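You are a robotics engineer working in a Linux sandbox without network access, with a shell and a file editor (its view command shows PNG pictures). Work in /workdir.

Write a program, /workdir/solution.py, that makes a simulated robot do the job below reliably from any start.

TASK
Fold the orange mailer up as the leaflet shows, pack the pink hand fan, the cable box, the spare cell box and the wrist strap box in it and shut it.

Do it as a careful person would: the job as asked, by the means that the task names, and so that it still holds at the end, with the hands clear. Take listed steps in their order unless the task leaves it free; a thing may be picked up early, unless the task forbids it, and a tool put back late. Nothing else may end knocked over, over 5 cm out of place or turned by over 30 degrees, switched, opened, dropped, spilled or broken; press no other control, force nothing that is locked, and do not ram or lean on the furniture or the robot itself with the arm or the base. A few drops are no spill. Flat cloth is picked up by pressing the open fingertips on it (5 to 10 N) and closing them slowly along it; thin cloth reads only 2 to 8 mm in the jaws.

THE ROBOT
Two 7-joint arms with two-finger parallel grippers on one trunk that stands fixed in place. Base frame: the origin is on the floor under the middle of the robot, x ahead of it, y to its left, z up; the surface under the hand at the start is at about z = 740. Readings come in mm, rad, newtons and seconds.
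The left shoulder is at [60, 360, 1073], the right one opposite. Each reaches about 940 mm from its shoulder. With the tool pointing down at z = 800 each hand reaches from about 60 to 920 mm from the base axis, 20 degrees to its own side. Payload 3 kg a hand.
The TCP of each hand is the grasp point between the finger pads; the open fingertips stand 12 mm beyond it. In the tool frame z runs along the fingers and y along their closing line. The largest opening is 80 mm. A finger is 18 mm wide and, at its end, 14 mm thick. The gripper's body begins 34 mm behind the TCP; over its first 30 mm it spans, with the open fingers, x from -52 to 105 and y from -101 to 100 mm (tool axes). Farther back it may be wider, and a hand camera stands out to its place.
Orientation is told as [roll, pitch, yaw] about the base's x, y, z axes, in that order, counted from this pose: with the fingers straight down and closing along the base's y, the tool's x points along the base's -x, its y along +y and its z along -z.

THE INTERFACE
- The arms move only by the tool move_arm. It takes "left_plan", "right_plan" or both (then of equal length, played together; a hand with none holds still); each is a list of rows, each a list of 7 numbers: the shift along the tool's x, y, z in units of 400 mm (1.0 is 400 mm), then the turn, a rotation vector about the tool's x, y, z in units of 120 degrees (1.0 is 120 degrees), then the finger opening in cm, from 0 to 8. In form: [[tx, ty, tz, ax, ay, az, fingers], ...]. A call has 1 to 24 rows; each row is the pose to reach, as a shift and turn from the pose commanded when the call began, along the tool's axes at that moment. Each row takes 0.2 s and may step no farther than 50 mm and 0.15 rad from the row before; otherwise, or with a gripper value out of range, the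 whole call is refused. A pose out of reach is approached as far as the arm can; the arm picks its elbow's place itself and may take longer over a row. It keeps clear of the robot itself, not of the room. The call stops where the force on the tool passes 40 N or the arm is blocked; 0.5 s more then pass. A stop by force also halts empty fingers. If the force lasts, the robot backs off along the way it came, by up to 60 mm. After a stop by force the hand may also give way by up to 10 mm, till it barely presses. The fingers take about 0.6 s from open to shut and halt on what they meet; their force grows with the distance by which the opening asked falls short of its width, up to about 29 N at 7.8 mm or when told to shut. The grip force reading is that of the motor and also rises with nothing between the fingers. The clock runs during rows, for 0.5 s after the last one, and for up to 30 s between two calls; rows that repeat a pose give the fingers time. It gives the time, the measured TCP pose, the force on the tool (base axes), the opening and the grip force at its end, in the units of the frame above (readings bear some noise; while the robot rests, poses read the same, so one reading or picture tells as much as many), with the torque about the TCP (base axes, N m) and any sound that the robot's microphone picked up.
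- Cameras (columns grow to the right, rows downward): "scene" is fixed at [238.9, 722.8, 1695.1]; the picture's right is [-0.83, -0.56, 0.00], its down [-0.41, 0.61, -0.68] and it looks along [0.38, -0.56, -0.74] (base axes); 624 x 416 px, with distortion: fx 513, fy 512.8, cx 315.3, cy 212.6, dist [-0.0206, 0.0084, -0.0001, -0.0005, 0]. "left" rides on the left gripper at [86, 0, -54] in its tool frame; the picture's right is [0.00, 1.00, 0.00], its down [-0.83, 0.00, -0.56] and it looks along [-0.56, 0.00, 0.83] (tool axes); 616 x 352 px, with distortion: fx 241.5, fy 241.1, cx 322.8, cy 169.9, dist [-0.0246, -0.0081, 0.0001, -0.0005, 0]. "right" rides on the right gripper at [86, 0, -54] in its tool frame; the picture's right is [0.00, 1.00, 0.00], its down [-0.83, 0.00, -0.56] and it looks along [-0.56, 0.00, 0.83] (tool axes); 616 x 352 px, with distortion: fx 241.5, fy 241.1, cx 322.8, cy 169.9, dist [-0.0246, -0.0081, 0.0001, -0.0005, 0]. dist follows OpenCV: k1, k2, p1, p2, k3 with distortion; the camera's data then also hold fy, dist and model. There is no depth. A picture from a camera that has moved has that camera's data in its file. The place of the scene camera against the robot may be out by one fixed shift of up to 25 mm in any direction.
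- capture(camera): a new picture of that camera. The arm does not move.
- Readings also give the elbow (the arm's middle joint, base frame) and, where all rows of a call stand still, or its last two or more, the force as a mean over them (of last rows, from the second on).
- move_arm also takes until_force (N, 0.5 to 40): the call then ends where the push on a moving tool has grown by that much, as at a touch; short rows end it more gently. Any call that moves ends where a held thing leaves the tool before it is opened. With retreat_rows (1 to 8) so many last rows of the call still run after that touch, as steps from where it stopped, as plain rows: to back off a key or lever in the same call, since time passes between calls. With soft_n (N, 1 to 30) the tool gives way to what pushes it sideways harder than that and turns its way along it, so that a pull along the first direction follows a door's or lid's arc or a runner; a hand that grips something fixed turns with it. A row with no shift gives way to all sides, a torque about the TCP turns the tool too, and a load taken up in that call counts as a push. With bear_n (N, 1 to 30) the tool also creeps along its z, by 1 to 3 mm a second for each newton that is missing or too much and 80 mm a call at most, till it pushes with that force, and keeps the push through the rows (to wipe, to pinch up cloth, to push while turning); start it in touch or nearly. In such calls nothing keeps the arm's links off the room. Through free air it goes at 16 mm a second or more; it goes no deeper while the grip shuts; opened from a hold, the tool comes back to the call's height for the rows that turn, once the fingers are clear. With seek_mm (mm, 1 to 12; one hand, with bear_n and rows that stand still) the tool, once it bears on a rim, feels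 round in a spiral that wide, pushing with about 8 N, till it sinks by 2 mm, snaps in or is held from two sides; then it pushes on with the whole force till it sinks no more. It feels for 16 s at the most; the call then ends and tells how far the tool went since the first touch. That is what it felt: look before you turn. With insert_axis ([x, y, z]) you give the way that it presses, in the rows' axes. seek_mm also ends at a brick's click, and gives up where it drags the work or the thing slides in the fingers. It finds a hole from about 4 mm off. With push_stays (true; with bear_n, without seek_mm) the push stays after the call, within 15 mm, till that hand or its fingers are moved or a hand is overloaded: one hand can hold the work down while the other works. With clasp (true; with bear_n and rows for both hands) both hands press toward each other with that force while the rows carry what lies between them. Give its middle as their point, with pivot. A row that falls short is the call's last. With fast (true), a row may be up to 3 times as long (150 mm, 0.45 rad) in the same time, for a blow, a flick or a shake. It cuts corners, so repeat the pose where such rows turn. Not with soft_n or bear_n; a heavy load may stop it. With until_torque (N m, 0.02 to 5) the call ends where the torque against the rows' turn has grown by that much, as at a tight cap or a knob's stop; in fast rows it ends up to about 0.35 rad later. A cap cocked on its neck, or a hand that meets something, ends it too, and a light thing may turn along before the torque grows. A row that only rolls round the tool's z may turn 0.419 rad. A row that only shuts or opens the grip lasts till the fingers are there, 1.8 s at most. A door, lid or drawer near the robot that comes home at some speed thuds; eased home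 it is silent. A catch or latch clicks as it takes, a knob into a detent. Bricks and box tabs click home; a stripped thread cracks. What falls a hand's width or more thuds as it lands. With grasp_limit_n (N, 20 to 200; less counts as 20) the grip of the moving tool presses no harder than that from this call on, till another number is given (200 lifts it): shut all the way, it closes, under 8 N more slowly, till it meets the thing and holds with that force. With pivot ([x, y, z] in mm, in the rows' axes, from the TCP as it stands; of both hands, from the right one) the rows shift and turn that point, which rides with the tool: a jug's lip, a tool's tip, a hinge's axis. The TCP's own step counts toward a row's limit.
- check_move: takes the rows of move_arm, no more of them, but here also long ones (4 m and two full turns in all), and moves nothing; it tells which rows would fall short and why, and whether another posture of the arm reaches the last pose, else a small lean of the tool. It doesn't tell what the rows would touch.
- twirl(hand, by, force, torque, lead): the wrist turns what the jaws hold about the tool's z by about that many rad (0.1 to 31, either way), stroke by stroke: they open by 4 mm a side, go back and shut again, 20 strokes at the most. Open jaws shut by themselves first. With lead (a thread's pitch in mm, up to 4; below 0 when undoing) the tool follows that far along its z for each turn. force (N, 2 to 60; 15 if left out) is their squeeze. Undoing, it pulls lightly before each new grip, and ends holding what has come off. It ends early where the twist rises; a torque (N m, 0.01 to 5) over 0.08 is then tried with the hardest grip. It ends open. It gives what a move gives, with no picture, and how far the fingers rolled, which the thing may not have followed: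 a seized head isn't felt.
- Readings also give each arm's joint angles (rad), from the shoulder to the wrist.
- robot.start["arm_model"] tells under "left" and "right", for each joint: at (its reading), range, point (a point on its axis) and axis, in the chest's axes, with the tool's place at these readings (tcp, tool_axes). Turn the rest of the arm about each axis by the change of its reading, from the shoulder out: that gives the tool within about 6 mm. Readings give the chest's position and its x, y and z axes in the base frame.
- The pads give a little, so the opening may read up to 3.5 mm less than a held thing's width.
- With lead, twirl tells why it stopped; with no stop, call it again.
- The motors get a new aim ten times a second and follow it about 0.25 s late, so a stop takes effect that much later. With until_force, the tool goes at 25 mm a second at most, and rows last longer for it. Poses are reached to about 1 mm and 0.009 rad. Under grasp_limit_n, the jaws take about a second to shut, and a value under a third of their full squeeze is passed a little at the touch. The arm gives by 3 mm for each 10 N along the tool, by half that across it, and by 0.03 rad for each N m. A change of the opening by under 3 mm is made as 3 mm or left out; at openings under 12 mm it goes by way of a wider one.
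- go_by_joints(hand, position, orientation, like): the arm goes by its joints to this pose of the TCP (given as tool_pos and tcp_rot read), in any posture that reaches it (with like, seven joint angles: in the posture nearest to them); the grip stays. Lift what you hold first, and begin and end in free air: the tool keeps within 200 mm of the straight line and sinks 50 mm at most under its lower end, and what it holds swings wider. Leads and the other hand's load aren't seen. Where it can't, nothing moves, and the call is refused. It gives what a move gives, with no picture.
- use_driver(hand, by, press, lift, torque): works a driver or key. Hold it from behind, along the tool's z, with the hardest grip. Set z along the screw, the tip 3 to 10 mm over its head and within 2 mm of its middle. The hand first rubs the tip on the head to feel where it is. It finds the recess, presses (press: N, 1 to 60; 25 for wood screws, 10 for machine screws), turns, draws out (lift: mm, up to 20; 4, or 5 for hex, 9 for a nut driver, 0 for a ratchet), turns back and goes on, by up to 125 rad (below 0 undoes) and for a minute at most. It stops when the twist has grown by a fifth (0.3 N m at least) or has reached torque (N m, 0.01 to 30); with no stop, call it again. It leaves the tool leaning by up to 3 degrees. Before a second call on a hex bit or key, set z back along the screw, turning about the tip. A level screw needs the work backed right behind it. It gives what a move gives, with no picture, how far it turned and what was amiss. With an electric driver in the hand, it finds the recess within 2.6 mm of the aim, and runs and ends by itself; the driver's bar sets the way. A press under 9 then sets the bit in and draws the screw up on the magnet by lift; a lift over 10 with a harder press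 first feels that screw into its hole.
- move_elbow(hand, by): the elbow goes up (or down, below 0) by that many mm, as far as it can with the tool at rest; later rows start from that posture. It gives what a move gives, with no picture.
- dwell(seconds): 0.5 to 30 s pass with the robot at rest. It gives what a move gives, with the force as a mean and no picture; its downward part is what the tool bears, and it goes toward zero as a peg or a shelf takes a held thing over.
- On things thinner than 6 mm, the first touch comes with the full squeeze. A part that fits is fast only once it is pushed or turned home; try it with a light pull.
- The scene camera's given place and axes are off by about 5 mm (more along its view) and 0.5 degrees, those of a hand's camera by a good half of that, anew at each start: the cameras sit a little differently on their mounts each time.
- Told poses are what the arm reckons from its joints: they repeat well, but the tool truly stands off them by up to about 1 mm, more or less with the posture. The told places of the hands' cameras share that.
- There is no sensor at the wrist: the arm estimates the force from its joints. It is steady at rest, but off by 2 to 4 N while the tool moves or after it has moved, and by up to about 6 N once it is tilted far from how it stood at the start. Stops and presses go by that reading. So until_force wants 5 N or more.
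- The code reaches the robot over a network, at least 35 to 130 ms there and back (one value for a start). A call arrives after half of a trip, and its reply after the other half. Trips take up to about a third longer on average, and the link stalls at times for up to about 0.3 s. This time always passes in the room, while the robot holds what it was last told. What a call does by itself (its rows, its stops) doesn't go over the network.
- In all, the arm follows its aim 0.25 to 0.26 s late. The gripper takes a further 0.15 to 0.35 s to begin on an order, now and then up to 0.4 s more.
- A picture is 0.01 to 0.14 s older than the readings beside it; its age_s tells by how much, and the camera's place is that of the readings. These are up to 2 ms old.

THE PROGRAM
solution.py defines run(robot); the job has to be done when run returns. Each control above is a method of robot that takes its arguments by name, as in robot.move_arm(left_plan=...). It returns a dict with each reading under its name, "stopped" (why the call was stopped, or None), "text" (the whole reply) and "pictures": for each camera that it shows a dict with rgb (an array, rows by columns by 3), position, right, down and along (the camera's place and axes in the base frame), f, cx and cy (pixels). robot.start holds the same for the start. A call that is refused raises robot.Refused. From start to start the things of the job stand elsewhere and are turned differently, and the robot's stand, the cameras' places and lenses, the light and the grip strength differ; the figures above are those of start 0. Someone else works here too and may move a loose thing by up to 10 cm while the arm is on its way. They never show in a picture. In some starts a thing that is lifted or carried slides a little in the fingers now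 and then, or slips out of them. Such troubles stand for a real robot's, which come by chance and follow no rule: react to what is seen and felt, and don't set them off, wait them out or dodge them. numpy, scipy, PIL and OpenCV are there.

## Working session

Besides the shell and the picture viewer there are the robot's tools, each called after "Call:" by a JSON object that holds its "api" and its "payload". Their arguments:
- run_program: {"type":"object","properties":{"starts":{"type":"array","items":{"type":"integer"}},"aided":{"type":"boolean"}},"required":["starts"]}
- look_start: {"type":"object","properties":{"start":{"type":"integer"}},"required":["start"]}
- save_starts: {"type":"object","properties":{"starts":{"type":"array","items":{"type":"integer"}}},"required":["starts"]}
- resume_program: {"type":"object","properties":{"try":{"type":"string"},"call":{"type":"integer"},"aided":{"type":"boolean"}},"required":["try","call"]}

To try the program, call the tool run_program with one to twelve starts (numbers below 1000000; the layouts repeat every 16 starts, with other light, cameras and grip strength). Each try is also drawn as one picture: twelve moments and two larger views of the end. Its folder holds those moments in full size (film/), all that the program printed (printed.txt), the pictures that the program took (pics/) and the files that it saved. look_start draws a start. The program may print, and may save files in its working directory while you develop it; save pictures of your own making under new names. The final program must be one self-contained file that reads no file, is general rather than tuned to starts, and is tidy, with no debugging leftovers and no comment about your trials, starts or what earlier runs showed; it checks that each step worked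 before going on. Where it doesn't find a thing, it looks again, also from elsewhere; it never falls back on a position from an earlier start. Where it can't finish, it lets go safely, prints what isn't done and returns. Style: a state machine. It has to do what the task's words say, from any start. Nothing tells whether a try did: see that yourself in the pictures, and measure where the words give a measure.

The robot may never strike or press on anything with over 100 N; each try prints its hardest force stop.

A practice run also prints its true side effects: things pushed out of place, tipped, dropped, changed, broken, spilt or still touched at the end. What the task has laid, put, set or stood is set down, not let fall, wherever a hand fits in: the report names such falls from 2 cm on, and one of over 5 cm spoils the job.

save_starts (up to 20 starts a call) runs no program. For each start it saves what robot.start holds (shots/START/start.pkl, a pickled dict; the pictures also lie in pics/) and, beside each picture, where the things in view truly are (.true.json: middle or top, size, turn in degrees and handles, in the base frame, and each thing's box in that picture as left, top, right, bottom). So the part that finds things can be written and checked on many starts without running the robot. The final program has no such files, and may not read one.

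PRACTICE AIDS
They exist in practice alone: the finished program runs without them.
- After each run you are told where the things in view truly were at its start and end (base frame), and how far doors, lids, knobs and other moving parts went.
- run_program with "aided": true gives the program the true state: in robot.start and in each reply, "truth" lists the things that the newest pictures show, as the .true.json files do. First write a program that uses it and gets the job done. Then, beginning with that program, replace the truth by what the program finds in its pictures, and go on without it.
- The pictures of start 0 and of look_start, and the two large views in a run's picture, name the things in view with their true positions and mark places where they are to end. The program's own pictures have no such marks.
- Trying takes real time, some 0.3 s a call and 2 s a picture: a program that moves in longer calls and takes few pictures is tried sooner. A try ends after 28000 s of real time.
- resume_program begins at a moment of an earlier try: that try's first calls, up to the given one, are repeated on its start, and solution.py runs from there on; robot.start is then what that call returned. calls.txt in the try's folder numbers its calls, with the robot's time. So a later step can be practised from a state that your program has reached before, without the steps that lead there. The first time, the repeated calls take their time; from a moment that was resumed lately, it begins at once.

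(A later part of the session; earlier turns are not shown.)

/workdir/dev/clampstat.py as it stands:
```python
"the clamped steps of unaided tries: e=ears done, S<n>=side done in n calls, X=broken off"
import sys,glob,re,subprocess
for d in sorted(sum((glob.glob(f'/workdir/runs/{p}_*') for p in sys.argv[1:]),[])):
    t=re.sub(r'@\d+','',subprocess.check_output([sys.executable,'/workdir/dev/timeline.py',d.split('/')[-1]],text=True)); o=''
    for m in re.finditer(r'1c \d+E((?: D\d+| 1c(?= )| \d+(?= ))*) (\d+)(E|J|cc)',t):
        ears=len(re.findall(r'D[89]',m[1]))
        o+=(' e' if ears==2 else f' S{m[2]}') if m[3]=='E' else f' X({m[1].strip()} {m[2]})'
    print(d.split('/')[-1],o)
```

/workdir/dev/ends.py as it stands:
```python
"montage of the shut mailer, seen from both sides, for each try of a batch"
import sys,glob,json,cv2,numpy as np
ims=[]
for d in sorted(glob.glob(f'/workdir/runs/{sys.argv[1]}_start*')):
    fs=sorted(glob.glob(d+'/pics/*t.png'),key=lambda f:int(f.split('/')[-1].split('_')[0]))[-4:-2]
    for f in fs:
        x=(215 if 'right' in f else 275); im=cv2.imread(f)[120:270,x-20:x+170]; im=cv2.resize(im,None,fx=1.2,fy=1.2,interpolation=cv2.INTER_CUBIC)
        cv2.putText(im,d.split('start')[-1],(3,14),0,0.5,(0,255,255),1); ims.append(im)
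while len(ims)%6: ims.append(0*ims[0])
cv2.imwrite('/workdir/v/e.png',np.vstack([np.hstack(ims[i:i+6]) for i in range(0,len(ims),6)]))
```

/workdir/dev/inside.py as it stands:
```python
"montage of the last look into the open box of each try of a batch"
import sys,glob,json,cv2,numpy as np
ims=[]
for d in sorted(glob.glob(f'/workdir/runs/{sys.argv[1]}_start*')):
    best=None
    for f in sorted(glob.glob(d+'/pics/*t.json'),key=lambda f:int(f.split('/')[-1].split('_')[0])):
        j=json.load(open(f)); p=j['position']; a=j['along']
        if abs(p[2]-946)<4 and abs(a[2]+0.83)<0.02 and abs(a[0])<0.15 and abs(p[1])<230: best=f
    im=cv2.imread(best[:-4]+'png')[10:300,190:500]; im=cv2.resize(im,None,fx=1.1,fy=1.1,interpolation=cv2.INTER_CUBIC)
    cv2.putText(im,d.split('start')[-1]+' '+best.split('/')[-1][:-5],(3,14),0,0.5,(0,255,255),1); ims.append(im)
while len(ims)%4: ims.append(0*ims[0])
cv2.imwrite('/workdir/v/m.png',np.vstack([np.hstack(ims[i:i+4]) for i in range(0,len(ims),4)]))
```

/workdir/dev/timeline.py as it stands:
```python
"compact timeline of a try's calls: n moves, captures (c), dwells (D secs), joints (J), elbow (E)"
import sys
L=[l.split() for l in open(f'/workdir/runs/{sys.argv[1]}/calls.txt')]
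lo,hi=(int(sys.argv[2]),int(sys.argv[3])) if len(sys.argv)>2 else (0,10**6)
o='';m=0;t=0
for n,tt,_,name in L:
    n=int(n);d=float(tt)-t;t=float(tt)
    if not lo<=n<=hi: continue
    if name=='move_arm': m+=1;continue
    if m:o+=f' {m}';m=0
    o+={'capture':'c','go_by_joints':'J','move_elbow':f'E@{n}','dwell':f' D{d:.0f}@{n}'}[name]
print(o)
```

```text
truly, at the start (base frame, mm): orange mailer middle [415.0, -29.0, 741.0], turned -78.0 degrees; pink hand fan middle [422.0, 288.0, 765.0], turned -11.0 degrees; orange mailer inside top [418.0, -28.0, 743.0], turned -78.0 degrees; cable box middle [707.0, -285.0, 750.0], turned -163.0 degrees; spare cell box middle [678.0, -427.0, 752.0], turned -146.0 degrees; wrist strap box middle [438.0, -384.0, 749.0], turned 53.0 degrees; orange mailer left lid wing middle [594.0, 144.0, 741.0], turned to 0.0 degrees (shut 90.0, open 0.0); orange mailer lid middle [621.0, 16.0, 741.0], turned to -0.0 degrees (shut 90.0, open 0.0); orange mailer right inner wall middle [464.0, -256.0, 741.0], turned to 0.0 degrees (shut 90.0, open 0.0); orange mailer tuck flap middle [720.0, 38.0, 741.0], turned to -0.0 degrees (shut 90.0, open 0.0); orange mailer left back ear middle [487.0, 132.0, 741.0], turned to 0.0 degrees (shut 90.0, open 0.0); orange mailer right wall top middle [456.0, -216.0, 741.0], turned to 0.0 degrees (shut 90.0, open 0.0); orange mailer back wall middle [519.0, -6.0, 741.0], turned to -0.0 degrees (shut 90.0, open 0.0); orange mailer right outer wall middle [447.0, -176.0, 741.0], turned to -0.0 degrees (shut 90.0, open 0.0); orange mailer right front ear middle [342.0, -189.0, 741.0], turned to -0.0 degrees (shut 90.0, open 0.0); orange mailer right lid wing middle [650.0, -111.0, 741.0], turned to 0.0 degrees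 (shut 90.0, open 0.0)
truly, at the end (base frame, mm): orange mailer left wall top middle [474.0, 66.0, 816.0], turned to 93.1 degrees (shut 90.0, open 0.0); orange mailer right wall top middle [470.0, -154.0, 816.0], turned to 90.4 degrees (shut 90.0, open 0.0); orange mailer left outer wall middle [474.0, 70.0, 779.0], turned to 89.7 degrees (shut 90.0, open 0.0); orange mailer right outer wall middle [470.0, -157.0, 779.0], turned to 89.6 degrees (shut 90.0, open 0.0); orange mailer left lid wing middle [475.0, 59.0, 786.0], turned to 89.2 degrees (shut 90.0, open 0.0); orange mailer right inner wall middle [470.0, -150.0, 779.0], turned to 89.0 degrees (shut 90.0, open 0.0); orange mailer left inner wall middle [474.0, 63.0, 779.0], turned to 86.3 degrees (shut 90.0, open 0.0); orange mailer lid middle [473.0, -44.0, 814.0], turned to 91.0 degrees (shut 90.0, open 0.0); mailer leaflet middle [814.0, 376.0, 873.0], turned -92.0 degrees; orange mailer front wall middle [403.0, -42.0, 779.0], turned to 89.3 degrees (shut 90.0, open 0.0)
truly, parts that move: orange mailer left lid wing turns from 90 (shut) to 0 (open) degrees: 0 at the start, 0 to 144.1 on the way, 89.2 at the end; orange mailer lid turns from 90 (shut) to 0 (open) degrees: -0 at the start, -1.7 to 91 on the way, 91 at the end; orange mailer right inner wall turns from 90 (shut) to 0 (open) degrees: 0 at the start, 0 to 109.6 on the way, 89 at the end; orange mailer tuck flap turns from 90 (shut) to 0 (open) degrees: -0 at the start, -44.3 to 122.4 on the way, 88.7 at the end; orange mailer left back ear turns from 90 (shut) to 0 (open) degrees: 0 at the start, -22.6 to 142.9 on the way, 89.6 at the end; orange mailer right wall top turns from 90 (shut) to 0 (open) degrees: 0 at the start, 0 to 98.8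 on the way, 90.4 at the end; orange mailer back wall turns from 90 (shut) to 0 (open) degrees: -0 at the start, -0 to 145.7 on the way, 91 at the end; orange mailer right outer wall turns from 90 (shut) to 0 (open) degrees: -0 at the start, -0 to 90.3 on the way, 89.6 at the end

start 319: the program ran to its end; ended at 1022 s after 535 calls; force stops 1, the hardest at 40 N; side effects: none; picture: runs/105_start319/film.png
truly, at the start (base frame, mm): orange mailer middle [503.0, -149.0, 741.0], turned -69.0 degrees; pink hand fan middle [370.0, 307.0, 765.0], turned 25.0 degrees; orange mailer inside top [507.0, -148.0, 743.0], turned -69.0 degrees; cable box middle [518.0, -533.0, 750.0], turned 19.0 degrees; spare cell box middle [410.0, -436.0, 752.0], turned -143.0 degrees; wrist strap box middle [590.0, -476.0, 749.0], turned -78.0 degrees; orange mailer right inner wall middle [585.0, -367.0, 741.0], turned to 0.0 degrees (shut 90.0, open 0.0); orange mailer right wall top middle [571.0, -329.0, 741.0], turned to 0.0 degrees (shut 90.0, open 0.0); orange mailer right front ear middle [454.0, -318.0, 741.0], turned to -0.0 degrees (shut 90.0, open 0.0); orange mailer right outer wall middle [556.0, -291.0, 741.0], turned to 0.0 degrees (shut 90.0, open 0.0); orange mailer left outer wall middle [451.0, -8.0, 741.0], turned to 0.0 degrees (shut 90.0, open 0.0); orange mailer left wall top middle [436.0, 30.0, 741.0], turned to 0.0 degrees (shut 90.0, open 0.0); orange mailer left back ear middle [553.0, 20.0, 741.0], turned to 0.0 degrees (shut 90.0, open 0.0); orange mailer left inner wall middle [422.0, 68.0, 741.0], turned to 0.0 degrees (shut 90.0, open 0.0); orange mailer left front ear middle [355.0, -54.0, 741.0], turned to -0.0 degrees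 (shut 90.0, open 0.0); orange mailer back wall middle [603.0, -112.0, 741.0], turned to -0.0 degrees (shut 90.0, open 0.0)
truly, at the end (base frame, mm): orange mailer right wall top middle [453.0, -179.0, 816.0], turned to 90.5 degrees (shut 90.0, open 0.0); orange mailer left wall top middle [452.0, 41.0, 816.0], turned to 93.9 degrees (shut 90.0, open 0.0); orange mailer right outer wall middle [453.0, -182.0, 779.0], turned to 89.6 degrees (shut 90.0, open 0.0); orange mailer left outer wall middle [452.0, 45.0, 779.0], turned to 89.7 degrees (shut 90.0, open 0.0); orange mailer left lid wing middle [453.0, 34.0, 786.0], turned to 88.6 degrees (shut 90.0, open 0.0); orange mailer right inner wall middle [453.0, -175.0, 779.0], turned to 89.0 degrees (shut 90.0, open 0.0); orange mailer left inner wall middle [452.0, 38.0, 779.0], turned to 86.2 degrees (shut 90.0, open 0.0); mailer leaflet middle [754.0, 359.0, 873.0], turned -89.0 degrees; orange mailer lid middle [453.0, -69.0, 814.0], turned to 91.0 degrees (shut 90.0, open 0.0); orange mailer front wall middle [383.0, -69.0, 779.0], turned to 89.2 degrees (shut 90.0, open 0.0); blue cell middle [563.0, 576.0, 776.0], turned -93.0 degrees
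truly, parts that move: orange mailer right inner wall turns from 90 (shut) to 0 (open) degrees: 0 at the start, -0.1 to 110.4 on the way, 89 at the end; orange mailer right wall top turns from 90 (shut) to 0 (open) degrees: 0 at the start, -0.1 to 99.1 on the way, 90.5 at the end; orange mailer right front ear turns from 90 (shut) to 0 (open) degrees: -0 at the start, -21.9 to 147.9 on the way, 89.6 at the end; orange mailer right outer wall turns from 90 (shut) to 0 (open) degrees: 0 at the start, 0 to 90.2 on the way, 89.6 at the end; orange mailer left outer wall turns from 90 (shut) to 0 (open) degrees: 0 at the start, 0 to 90.3 on the way, 89.7 at the end; orange mailer left wall top turns from 90 (shut) to 0 (open) degrees: 0 at the start, 0 to 99.3 on the way, 93.9 at the end; orange mailer left back ear turns from 90 (shut) to 0 (open) degrees: 0 at the start, -22.4 to 142.8 on the way, 89.6 at the end; orange mailer left inner wall turns from 90 (shut) to 0 (open) degrees: 0 at the start, 0 to 109.1 on the way, 86.2 at the end

start 320: the program ran to its end; ended at 1041 s after 527 calls; force stops 1, the hardest at 40 N; side effects: none; picture: runs/105_start320/film.png
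truly, at the start (base frame, mm): orange mailer middle [472.0, -23.0, 741.0], turned -72.0 degrees; pink hand fan middle [521.0, 293.0, 765.0], turned -18.0 degrees; orange mailer inside top [476.0, -22.0, 743.0], turned -72.0 degrees; cable box middle [686.0, -324.0, 750.0], turned 23.0 degrees; spare cell box middle [522.0, -380.0, 752.0], turned 19.0 degrees; wrist strap box middle [377.0, -296.0, 749.0], turned 15.0 degrees; orange mailer left outer wall middle [425.0, 120.0, 741.0], turned to 0.0 degrees (shut 90.0, open 0.0); orange mailer left back ear middle [527.0, 144.0, 741.0], turned to 0.0 degrees (shut 90.0, open 0.0); orange mailer left wall top middle [412.0, 159.0, 741.0], turned to 0.0 degrees (shut 90.0, open 0.0); orange mailer back wall middle [574.0, 10.0, 741.0], turned to -0.0 degrees (shut 90.0, open 0.0); orange mailer left inner wall middle [399.0, 197.0, 741.0], turned to 0.0 degrees (shut 90.0, open 0.0); orange mailer left front ear middle [328.0, 77.0, 741.0], turned to -0.0 degrees (shut 90.0, open 0.0); orange mailer front wall middle [371.0, -57.0, 741.0], turned to 0.0 degrees (shut 90.0, open 0.0); orange mailer left lid wing middle [632.0, 167.0, 741.0], turned to 0.0 degrees (shut 90.0, open 0.0); orange mailer lid middle [673.0, 43.0, 741.0], turned to -0.0 degrees (shut 90.0, open 0.0); orange mailer right back ear middle [617.0, -124.0, 741.0], turned to 0.0 degrees (shut 90.0, open 0.0)
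truly, at the end (base frame, mm): orange mailer right wall top middle [503.0, -100.0, 816.0], turned to 92.9 degrees (shut 90.0, open 0.0); orange mailer left wall top middle [496.0, 120.0, 817.0], turned to 86.9 degrees (shut 90.0, open 0.0); orange mailer right outer wall middle [503.0, -103.0, 779.0], turned to 89.7 degrees (shut 90.0, open 0.0); orange mailer left outer wall middle [496.0, 123.0, 779.0], turned to 89.6 degrees (shut 90.0, open 0.0); orange mailer right inner wall middle [503.0, -97.0, 779.0], turned to 86.9 degrees (shut 90.0, open 0.0); orange mailer left inner wall middle [496.0, 116.0, 780.0], turned to 92.6 degrees (shut 90.0, open 0.0); orange mailer lid middle [500.0, 10.0, 814.0], turned to 91.5 degrees (shut 90.0, open 0.0); orange mailer front wall middle [430.0, 8.0, 779.0], turned to 89.4 degrees (shut 90.0, open 0.0); orange bush middle [520.0, 626.0, 748.0], turned -91.0 degrees; blue cell middle [663.0, 626.0, 776.0], turned -93.0 degrees; mailer leaflet middle [906.0, 417.0, 873.0], turned -96.0 degrees
truly, parts that move: orange mailer left outer wall turns from 90 (shut) to 0 (open) degrees: 0 at the start, 0 to 90.3 on the way, 89.6 at the end; orange mailer left back ear turns from 90 (shut) to 0 (open) degrees: 0 at the start, -21.7 to 141.9 on the way, 89.6 at the end; orange mailer left wall top turns from 90 (shut) to 0 (open) degrees: 0 at the start, 0 to 99.4 on the way, 86.9 at the end; orange mailer back wall turns from 90 (shut) to 0 (open) degrees: -0 at the start, -0.1 to 145.4 on the way, 90.5 at the end; orange mailer left inner wall turns from 90 (shut) to 0 (open) degrees: 0 at the start, 0 to 93.9 on the way, 92.6 at the end; orange mailer left front ear turns from 90 (shut) to 0 (open) degrees: -0 at the start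, -20.7 to 146.2 on the way, 89.6 at the end; orange mailer front wall turns from 90 (shut) to 0 (open) degrees: 0 at the start, 0 to 144.1 on the way, 89.4 at the end; orange mailer left lid wing turns from 90 (shut) to 0 (open) degrees: 0 at the start, 0 to 145.9 on the way, 89.2 at the end

start 321: the program ran to its end; ended at 1166 s after 617 calls; force stops 2, the hardest at 40 N; side effects: none; picture: runs/105_start321/film.png
truly, at the start (base frame, mm): orange mailer middle [543.0, -7.0, 741.0], turned -87.0 degrees; pink hand fan middle [473.0, 368.0, 765.0], turned 31.0 degrees; orange mailer inside top [547.0, -7.0, 743.0], turned -87.0 degrees; cable box middle [439.0, -328.0, 750.0], turned -8.0 degrees; spare cell box middle [602.0, -362.0, 752.0], turned 18.0 degrees; wrist strap box middle [810.0, -205.0, 749.0], turned 50.0 degrees; orange mailer right inner wall middle [557.0, -239.0, 741.0], turned to 0.0 degrees (shut 90.0, open 0.0); orange mailer right wall top middle [555.0, -199.0, 741.0], turned to 0.0 degrees (shut 90.0, open 0.0); orange mailer right outer wall middle [552.0, -158.0, 741.0], turned to -0.0 degrees (shut 90.0, open 0.0); orange mailer right back ear middle [656.0, -142.0, 741.0], turned to 0.0 degrees (shut 90.0, open 0.0); orange mailer right front ear middle [446.0, -155.0, 741.0], turned to -0.0 degrees (shut 90.0, open 0.0); orange mailer left wall top middle [531.0, 184.0, 741.0], turned to 0.0 degrees (shut 90.0, open 0.0); orange mailer left outer wall middle [534.0, 144.0, 741.0], turned to 0.0 degrees (shut 90.0, open 0.0); orange mailer left inner wall middle [529.0, 225.0, 741.0], turned to 0.0 degrees (shut 90.0, open 0.0); orange mailer right lid wing middle [763.0, -124.0, 741.0], turned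 to 0.0 degrees (shut 90.0, open 0.0); orange mailer left front ear middle [429.0, 128.0, 741.0], turned to -0.0 degrees (shut 90.0, open 0.0)
truly, at the end (base frame, mm): orange mailer left wall top middle [500.0, 126.0, 817.0], turned to 88.8 degrees (shut 90.0, open 0.0); orange mailer right wall top middle [498.0, -95.0, 817.0], turned to 90.1 degrees (shut 90.0, open 0.0); orange mailer left outer wall middle [500.0, 129.0, 779.0], turned to 89.6 degrees (shut 90.0, open 0.0); orange mailer right outer wall middle [498.0, -98.0, 779.0], turned to 89.6 degrees (shut 90.0, open 0.0); orange mailer left lid wing middle [500.0, 118.0, 786.0], turned to 89.2 degrees (shut 90.0, open 0.0); orange mailer left inner wall middle [500.0, 122.0, 780.0], turned to 90.7 degrees (shut 90.0, open 0.0); orange mailer right inner wall middle [498.0, -91.0, 779.0], turned to 89.4 degrees (shut 90.0, open 0.0); orange mailer lid middle [499.0, 15.0, 814.0], turned to 91.0 degrees (shut 90.0, open 0.0); orange mailer front wall middle [429.0, 16.0, 779.0], turned to 89.3 degrees (shut 90.0, open 0.0); mailer leaflet middle [884.0, 412.0, 873.0], turned -86.0 degrees; blue cell middle [663.0, 626.0, 776.0], turned -93.0 degrees
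truly, parts that move: orange mailer right inner wall turns from 90 (shut) to 0 (open) degrees: 0 at the start, 0 to 109.3 on the way, 89.4 at the end; orange mailer right wall top turns from 90 (shut) to 0 (open) degrees: 0 at the start, 0 to 98 on the way, 90.1 at the end; orange mailer right outer wall turns from 90 (shut) to 0 (open) degrees: -0 at the start, -0.4 to 90.3 on the way, 89.6 at the end; orange mailer right back ear turns from 90 (shut) to 0 (open) degrees: 0 at the start, -22.7 to 140.3 on the way, 89.6 at the end; orange mailer right front ear turns from 90 (shut) to 0 (open) degrees: -0 at the start, -22.4 to 147.4 on the way, 89.6 at the end; orange mailer left wall top turns from 90 (shut) to 0 (open) degrees: 0 at the start, 0 to 99.4 on the way, 88.8 at the end; orange mailer left outer wall turns from 90 (shut) to 0 (open) degrees: 0 at the start, 0 to 90.3 on the way, 89.6 at the end; orange mailer left inner wall turns from 90 (shut) to 0 (open) degrees: 0 at the start, 0 to 109.6 on the way, 90.7 at the end
Backing off: stopped in row 14 (right hand): the held thing left the tool; the commanded pose is now the measured one
Backing off: stopped in row 1 (right hand): the force on the tool passed its limit at 40 N (the readings are from after the stop); the commanded pose is now the measured one

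start 322: the program ran to its end; ended at 983 s after 516 calls; force stops 0; side effects: none; picture: runs/105_start322/film.png
truly, at the start (base frame, mm): orange mailer middle [527.0, -2.0, 741.0], turned -83.0 degrees; pink hand fan middle [553.0, 292.0, 765.0], turned 5.0 degrees; orange mailer inside top [531.0, -2.0, 743.0], turned -83.0 degrees; cable box middle [605.0, -384.0, 750.0], turned 115.0 degrees; spare cell box middle [510.0, -324.0, 752.0], turned -164.0 degrees; wrist strap box middle [711.0, -302.0, 749.0], turned 172.0 degrees; orange mailer left back ear middle [614.0, 151.0, 741.0], turned to 0.0 degrees (shut 90.0, open 0.0); orange mailer left lid wing middle [722.0, 154.0, 741.0], turned to 0.0 degrees (shut 90.0, open 0.0); orange mailer left outer wall middle [509.0, 148.0, 741.0], turned to 0.0 degrees (shut 90.0, open 0.0); orange mailer left wall top middle [503.0, 188.0, 741.0], turned to 0.0 degrees (shut 90.0, open 0.0); orange mailer left inner wall middle [498.0, 228.0, 741.0], turned to 0.0 degrees (shut 90.0, open 0.0); orange mailer back wall middle [633.0, 11.0, 741.0], turned to -0.0 degrees (shut 90.0, open 0.0); orange mailer lid middle [737.0, 24.0, 741.0], turned to 0.0 degrees (shut 90.0, open 0.0); orange mailer right inner wall middle [556.0, -232.0, 741.0], turned to 0.0 degrees (shut 90.0, open 0.0); orange mailer right front ear middle [441.0, -155.0, 741.0], turned to -0.0 degrees (shut 90.0, open 0.0); orange mailer right wall top middle [551.0, -192.0, 741.0], turned to 0.0 degrees (shut 90.0, open 0.0)
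truly, at the end (base frame, mm): orange mailer right wall top middle [493.0, -81.0, 816.0], turned to 93.6 degrees (shut 90.0, open 0.0); orange mailer left wall top middle [493.0, 139.0, 816.0], turned to 90.4 degrees (shut 90.0, open 0.0); orange mailer right outer wall middle [493.0, -84.0, 779.0], turned to 89.7 degrees (shut 90.0, open 0.0); orange mailer left outer wall middle [493.0, 143.0, 779.0], turned to 89.6 degrees (shut 90.0, open 0.0); orange mailer right lid wing middle [494.0, -73.0, 786.0], turned to 89.2 degrees (shut 90.0, open 0.0); orange mailer right inner wall middle [493.0, -77.0, 779.0], turned to 85.9 degrees (shut 90.0, open 0.0); orange mailer left inner wall middle [493.0, 136.0, 779.0], turned to 89.1 degrees (shut 90.0, open 0.0); orange mailer lid middle [493.0, 29.0, 814.0], turned to 91.1 degrees (shut 90.0, open 0.0); orange mailer back wall middle [561.0, 29.0, 779.0], turned to 90.9 degrees (shut 90.0, open 0.0); orange mailer tuck flap middle [427.0, 29.0, 778.0], turned to 88.6 degrees (shut 90.0, open 0.0); orange mailer front wall middle [424.0, 29.0, 779.0], turned to 89.3 degrees (shut 90.0, open 0.0); blue cell middle [713.0, 626.0, 776.0], turned -93.0 degrees; mailer leaflet middle [908.0, 425.0, 873.0], turned -86.0 degrees; thumb nut middle [505.0, 697.0, 750.0], turned -92.0 degrees
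truly, parts that move: orange mailer left back ear turns from 90 (shut) to 0 (open) degrees: 0 at the start, -23.1 to 141 on the way, 89.6 at the end; orange mailer left lid wing turns from 90 (shut) to 0 (open) degrees: 0 at the start, 0 to 146 on the way, 89.2 at the end; orange mailer left outer wall turns from 90 (shut) to 0 (open) degrees: 0 at the start, -0.1 to 90.3 on the way, 89.6 at the end; orange mailer left wall top turns from 90 (shut) to 0 (open) degrees: 0 at the start, 0 to 99.5 on the way, 90.4 at the end; orange mailer left inner wall turns from 90 (shut) to 0 (open) degrees: 0 at the start, 0 to 102.5 on the way, 89.1 at the end; orange mailer back wall turns from 90 (shut) to 0 (open) degrees: -0 at the start, -0 to 145.9 on the way, 90.9 at the end; orange mailer lid turns from 90 (shut) to 0 (open) degrees: 0 at the start, -1.2 to 91.1 on the way, 91.1 at the end; orange mailer right inner wall turns from 90 (shut) to 0 (open) degrees: 0 at the start, 0 to 109 on the way, 85.9 at the end

start 323: the program ran to its end; ended at 962 s after 516 calls; force stops 0; side effects: none; picture: runs/105_start323/film.png
truly, at the start (base frame, mm): orange mailer middle [529.0, -70.0, 741.0], turned -80.0 degrees; pink hand fan middle [519.0, 318.0, 765.0], turned 23.0 degrees; orange mailer inside top [533.0, -69.0, 743.0], turned -80.0 degrees; cable box middle [405.0, -319.0, 750.0], turned 150.0 degrees; spare cell box middle [495.0, -412.0, 752.0], turned -121.0 degrees; wrist strap box middle [686.0, -330.0, 749.0], turned -100.0 degrees; orange mailer right front ear middle [451.0, -228.0, 741.0], turned to -0.0 degrees (shut 90.0, open 0.0); orange mailer right inner wall middle [571.0, -298.0, 741.0], turned to 0.0 degrees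 (shut 90.0, open 0.0); orange mailer left wall top middle [495.0, 119.0, 741.0], turned to 0.0 degrees (shut 90.0, open 0.0); orange mailer left back ear middle [608.0, 88.0, 741.0], turned to 0.0 degrees (shut 90.0, open 0.0); orange mailer left outer wall middle [502.0, 79.0, 741.0], turned to 0.0 degrees (shut 90.0, open 0.0); orange mailer left inner wall middle [488.0, 159.0, 741.0], turned to 0.0 degrees (shut 90.0, open 0.0); orange mailer right wall top middle [564.0, -258.0, 741.0], turned to 0.0 degrees (shut 90.0, open 0.0); orange mailer right outer wall middle [557.0, -218.0, 741.0], turned to -0.0 degrees (shut 90.0, open 0.0); orange mailer left lid wing middle [715.0, 97.0, 741.0], turned to 0.0 degrees (shut 90.0, open 0.0); orange mailer left front ear middle [401.0, 50.0, 741.0], turned to -0.0 degrees (shut 90.0, open 0.0)
truly, at the end (base frame, mm): orange mailer left wall top middle [509.0, 96.0, 817.0], turned to 89.9 degrees (shut 90.0, open 0.0); orange mailer right wall top middle [509.0, -124.0, 817.0], turned to 90.0 degrees (shut 90.0, open 0.0); orange mailer left outer wall middle [509.0, 100.0, 779.0], turned to 89.6 degrees (shut 90.0, open 0.0); orange mailer right outer wall middle [509.0, -127.0, 779.0], turned to 89.6 degrees (shut 90.0, open 0.0); orange mailer left inner wall middle [509.0, 93.0, 780.0], turned to 89.6 degrees (shut 90.0, open 0.0); orange mailer right inner wall middle [509.0, -120.0, 780.0], turned to 89.5 degrees (shut 90.0, open 0.0); orange mailer lid middle [510.0, -14.0, 814.0], turned to 91.5 degrees (shut 90.0, open 0.0); mailer leaflet middle [829.0, 387.0, 873.0], turned -92.0 degrees; blue cell middle [613.0, 576.0, 776.0], turned -93.0 degrees; orange mailer tuck flap middle [443.0, -14.0, 778.0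], turned to 88.1 degrees (shut 90.0, open 0.0); orange mailer front wall middle [439.0, -14.0, 779.0], turned to 89.4 degrees (shut 90.0, open 0.0); blue cell middle [613.0, 644.0, 776.0], turned -85.0 degrees
truly, parts that move: orange mailer right front ear turns from 90 (shut) to 0 (open) degrees: -0 at the start, -20.5 to 145.5 on the way, 89.6 at the end; orange mailer right inner wall turns from 90 (shut) to 0 (open) degrees: 0 at the start, 0 to 109.9 on the way, 89.5 at the end; orange mailer left wall top turns from 90 (shut) to 0 (open) degrees: 0 at the start, 0 to 99.5 on the way, 89.9 at the end; orange mailer left back ear turns from 90 (shut) to 0 (open) degrees: 0 at the start, -22.6 to 140.2 on the way, 89.6 at the end; orange mailer left outer wall turns from 90 (shut) to 0 (open) degrees: 0 at the start, -0.4 to 90.3 on the way, 89.6 at the end; orange mailer left inner wall turns from 90 (shut) to 0 (open) degrees: 0 at the start, 0 to 109.8 on the way, 89.6 at the end; orange mailer right wall top turns from 90 (shut) to 0 (open) degrees: 0 at the start, 0 to 99.3 on the way, 90 at the end; orange mailer right outer wall turns from 90 (shut) to 0 (open) degrees: -0 at the start, -0 to 90.3 on the way, 89.6 at the end
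```

```bash
cd /workdir; cmp solution.py dev/old/solution_105.py; python dev/inside.py 105; python dev/ends.py 105; python dev/clampstat.py 105
```

```text
105_start312  e e S26 S28
105_start313  e e S55 S41
105_start314  e e S36 S36
105_start315  e e S36 S36
105_start316  e e S36 S36
105_start317  e e S51 S46
105_start318  e e S36 S36
105_start319  e e S36 S36
105_start320  e e S40 S30
105_start321  e e S36 S38
105_start322  e e S38 S28
105_start323  e e S31 S33
```

View /workdir/v/m.png

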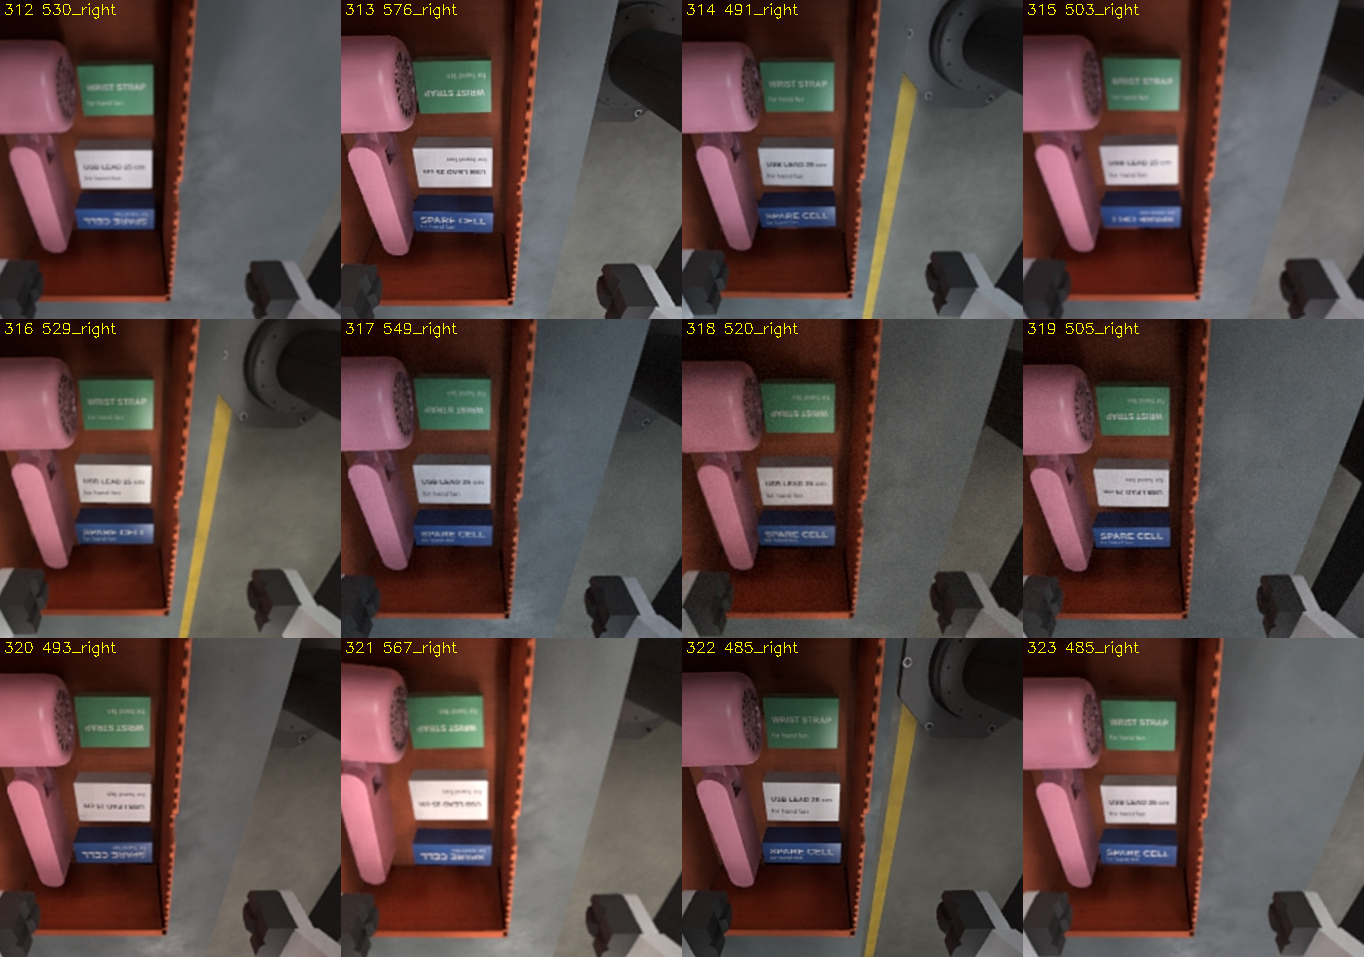

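View /workdir/v/e.png

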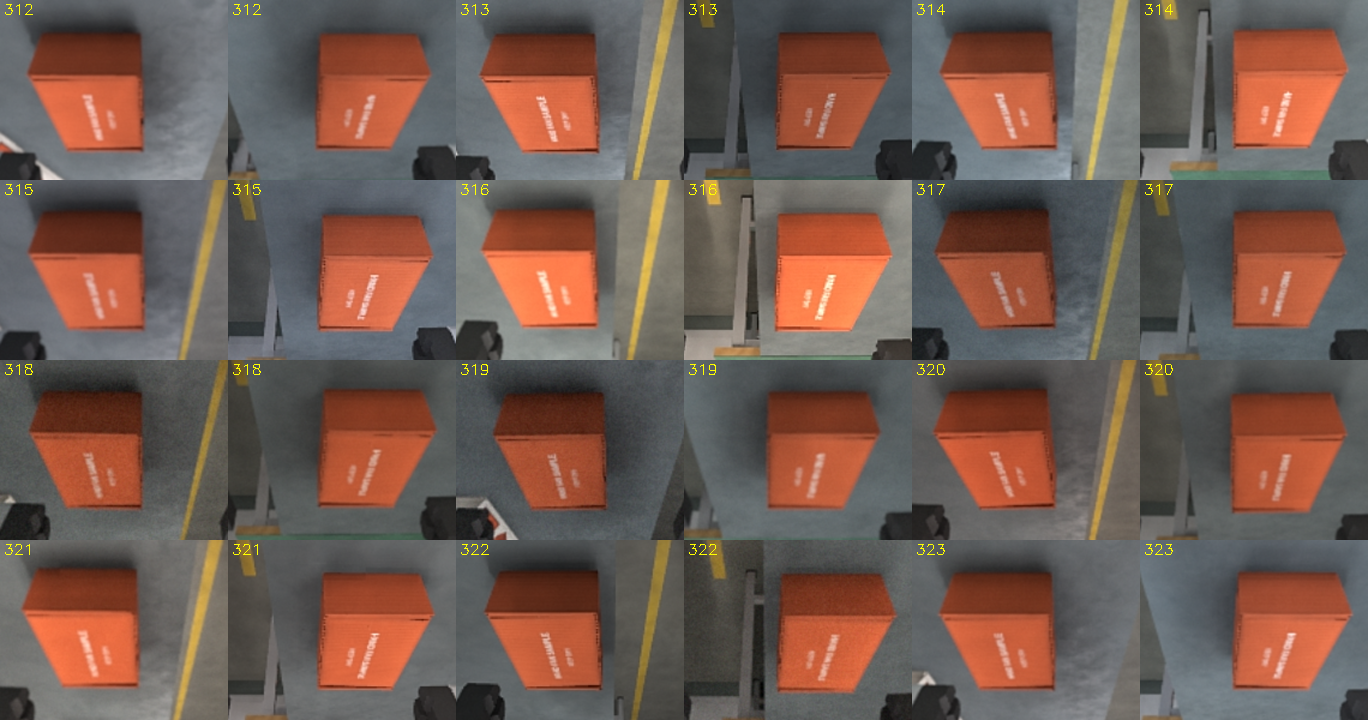

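```bash
cd /workdir && cmp solution.py dev/old/solution_105.py && echo same && wc solution.py
```

```text
same
 1831 10734 89878 solution.py
```

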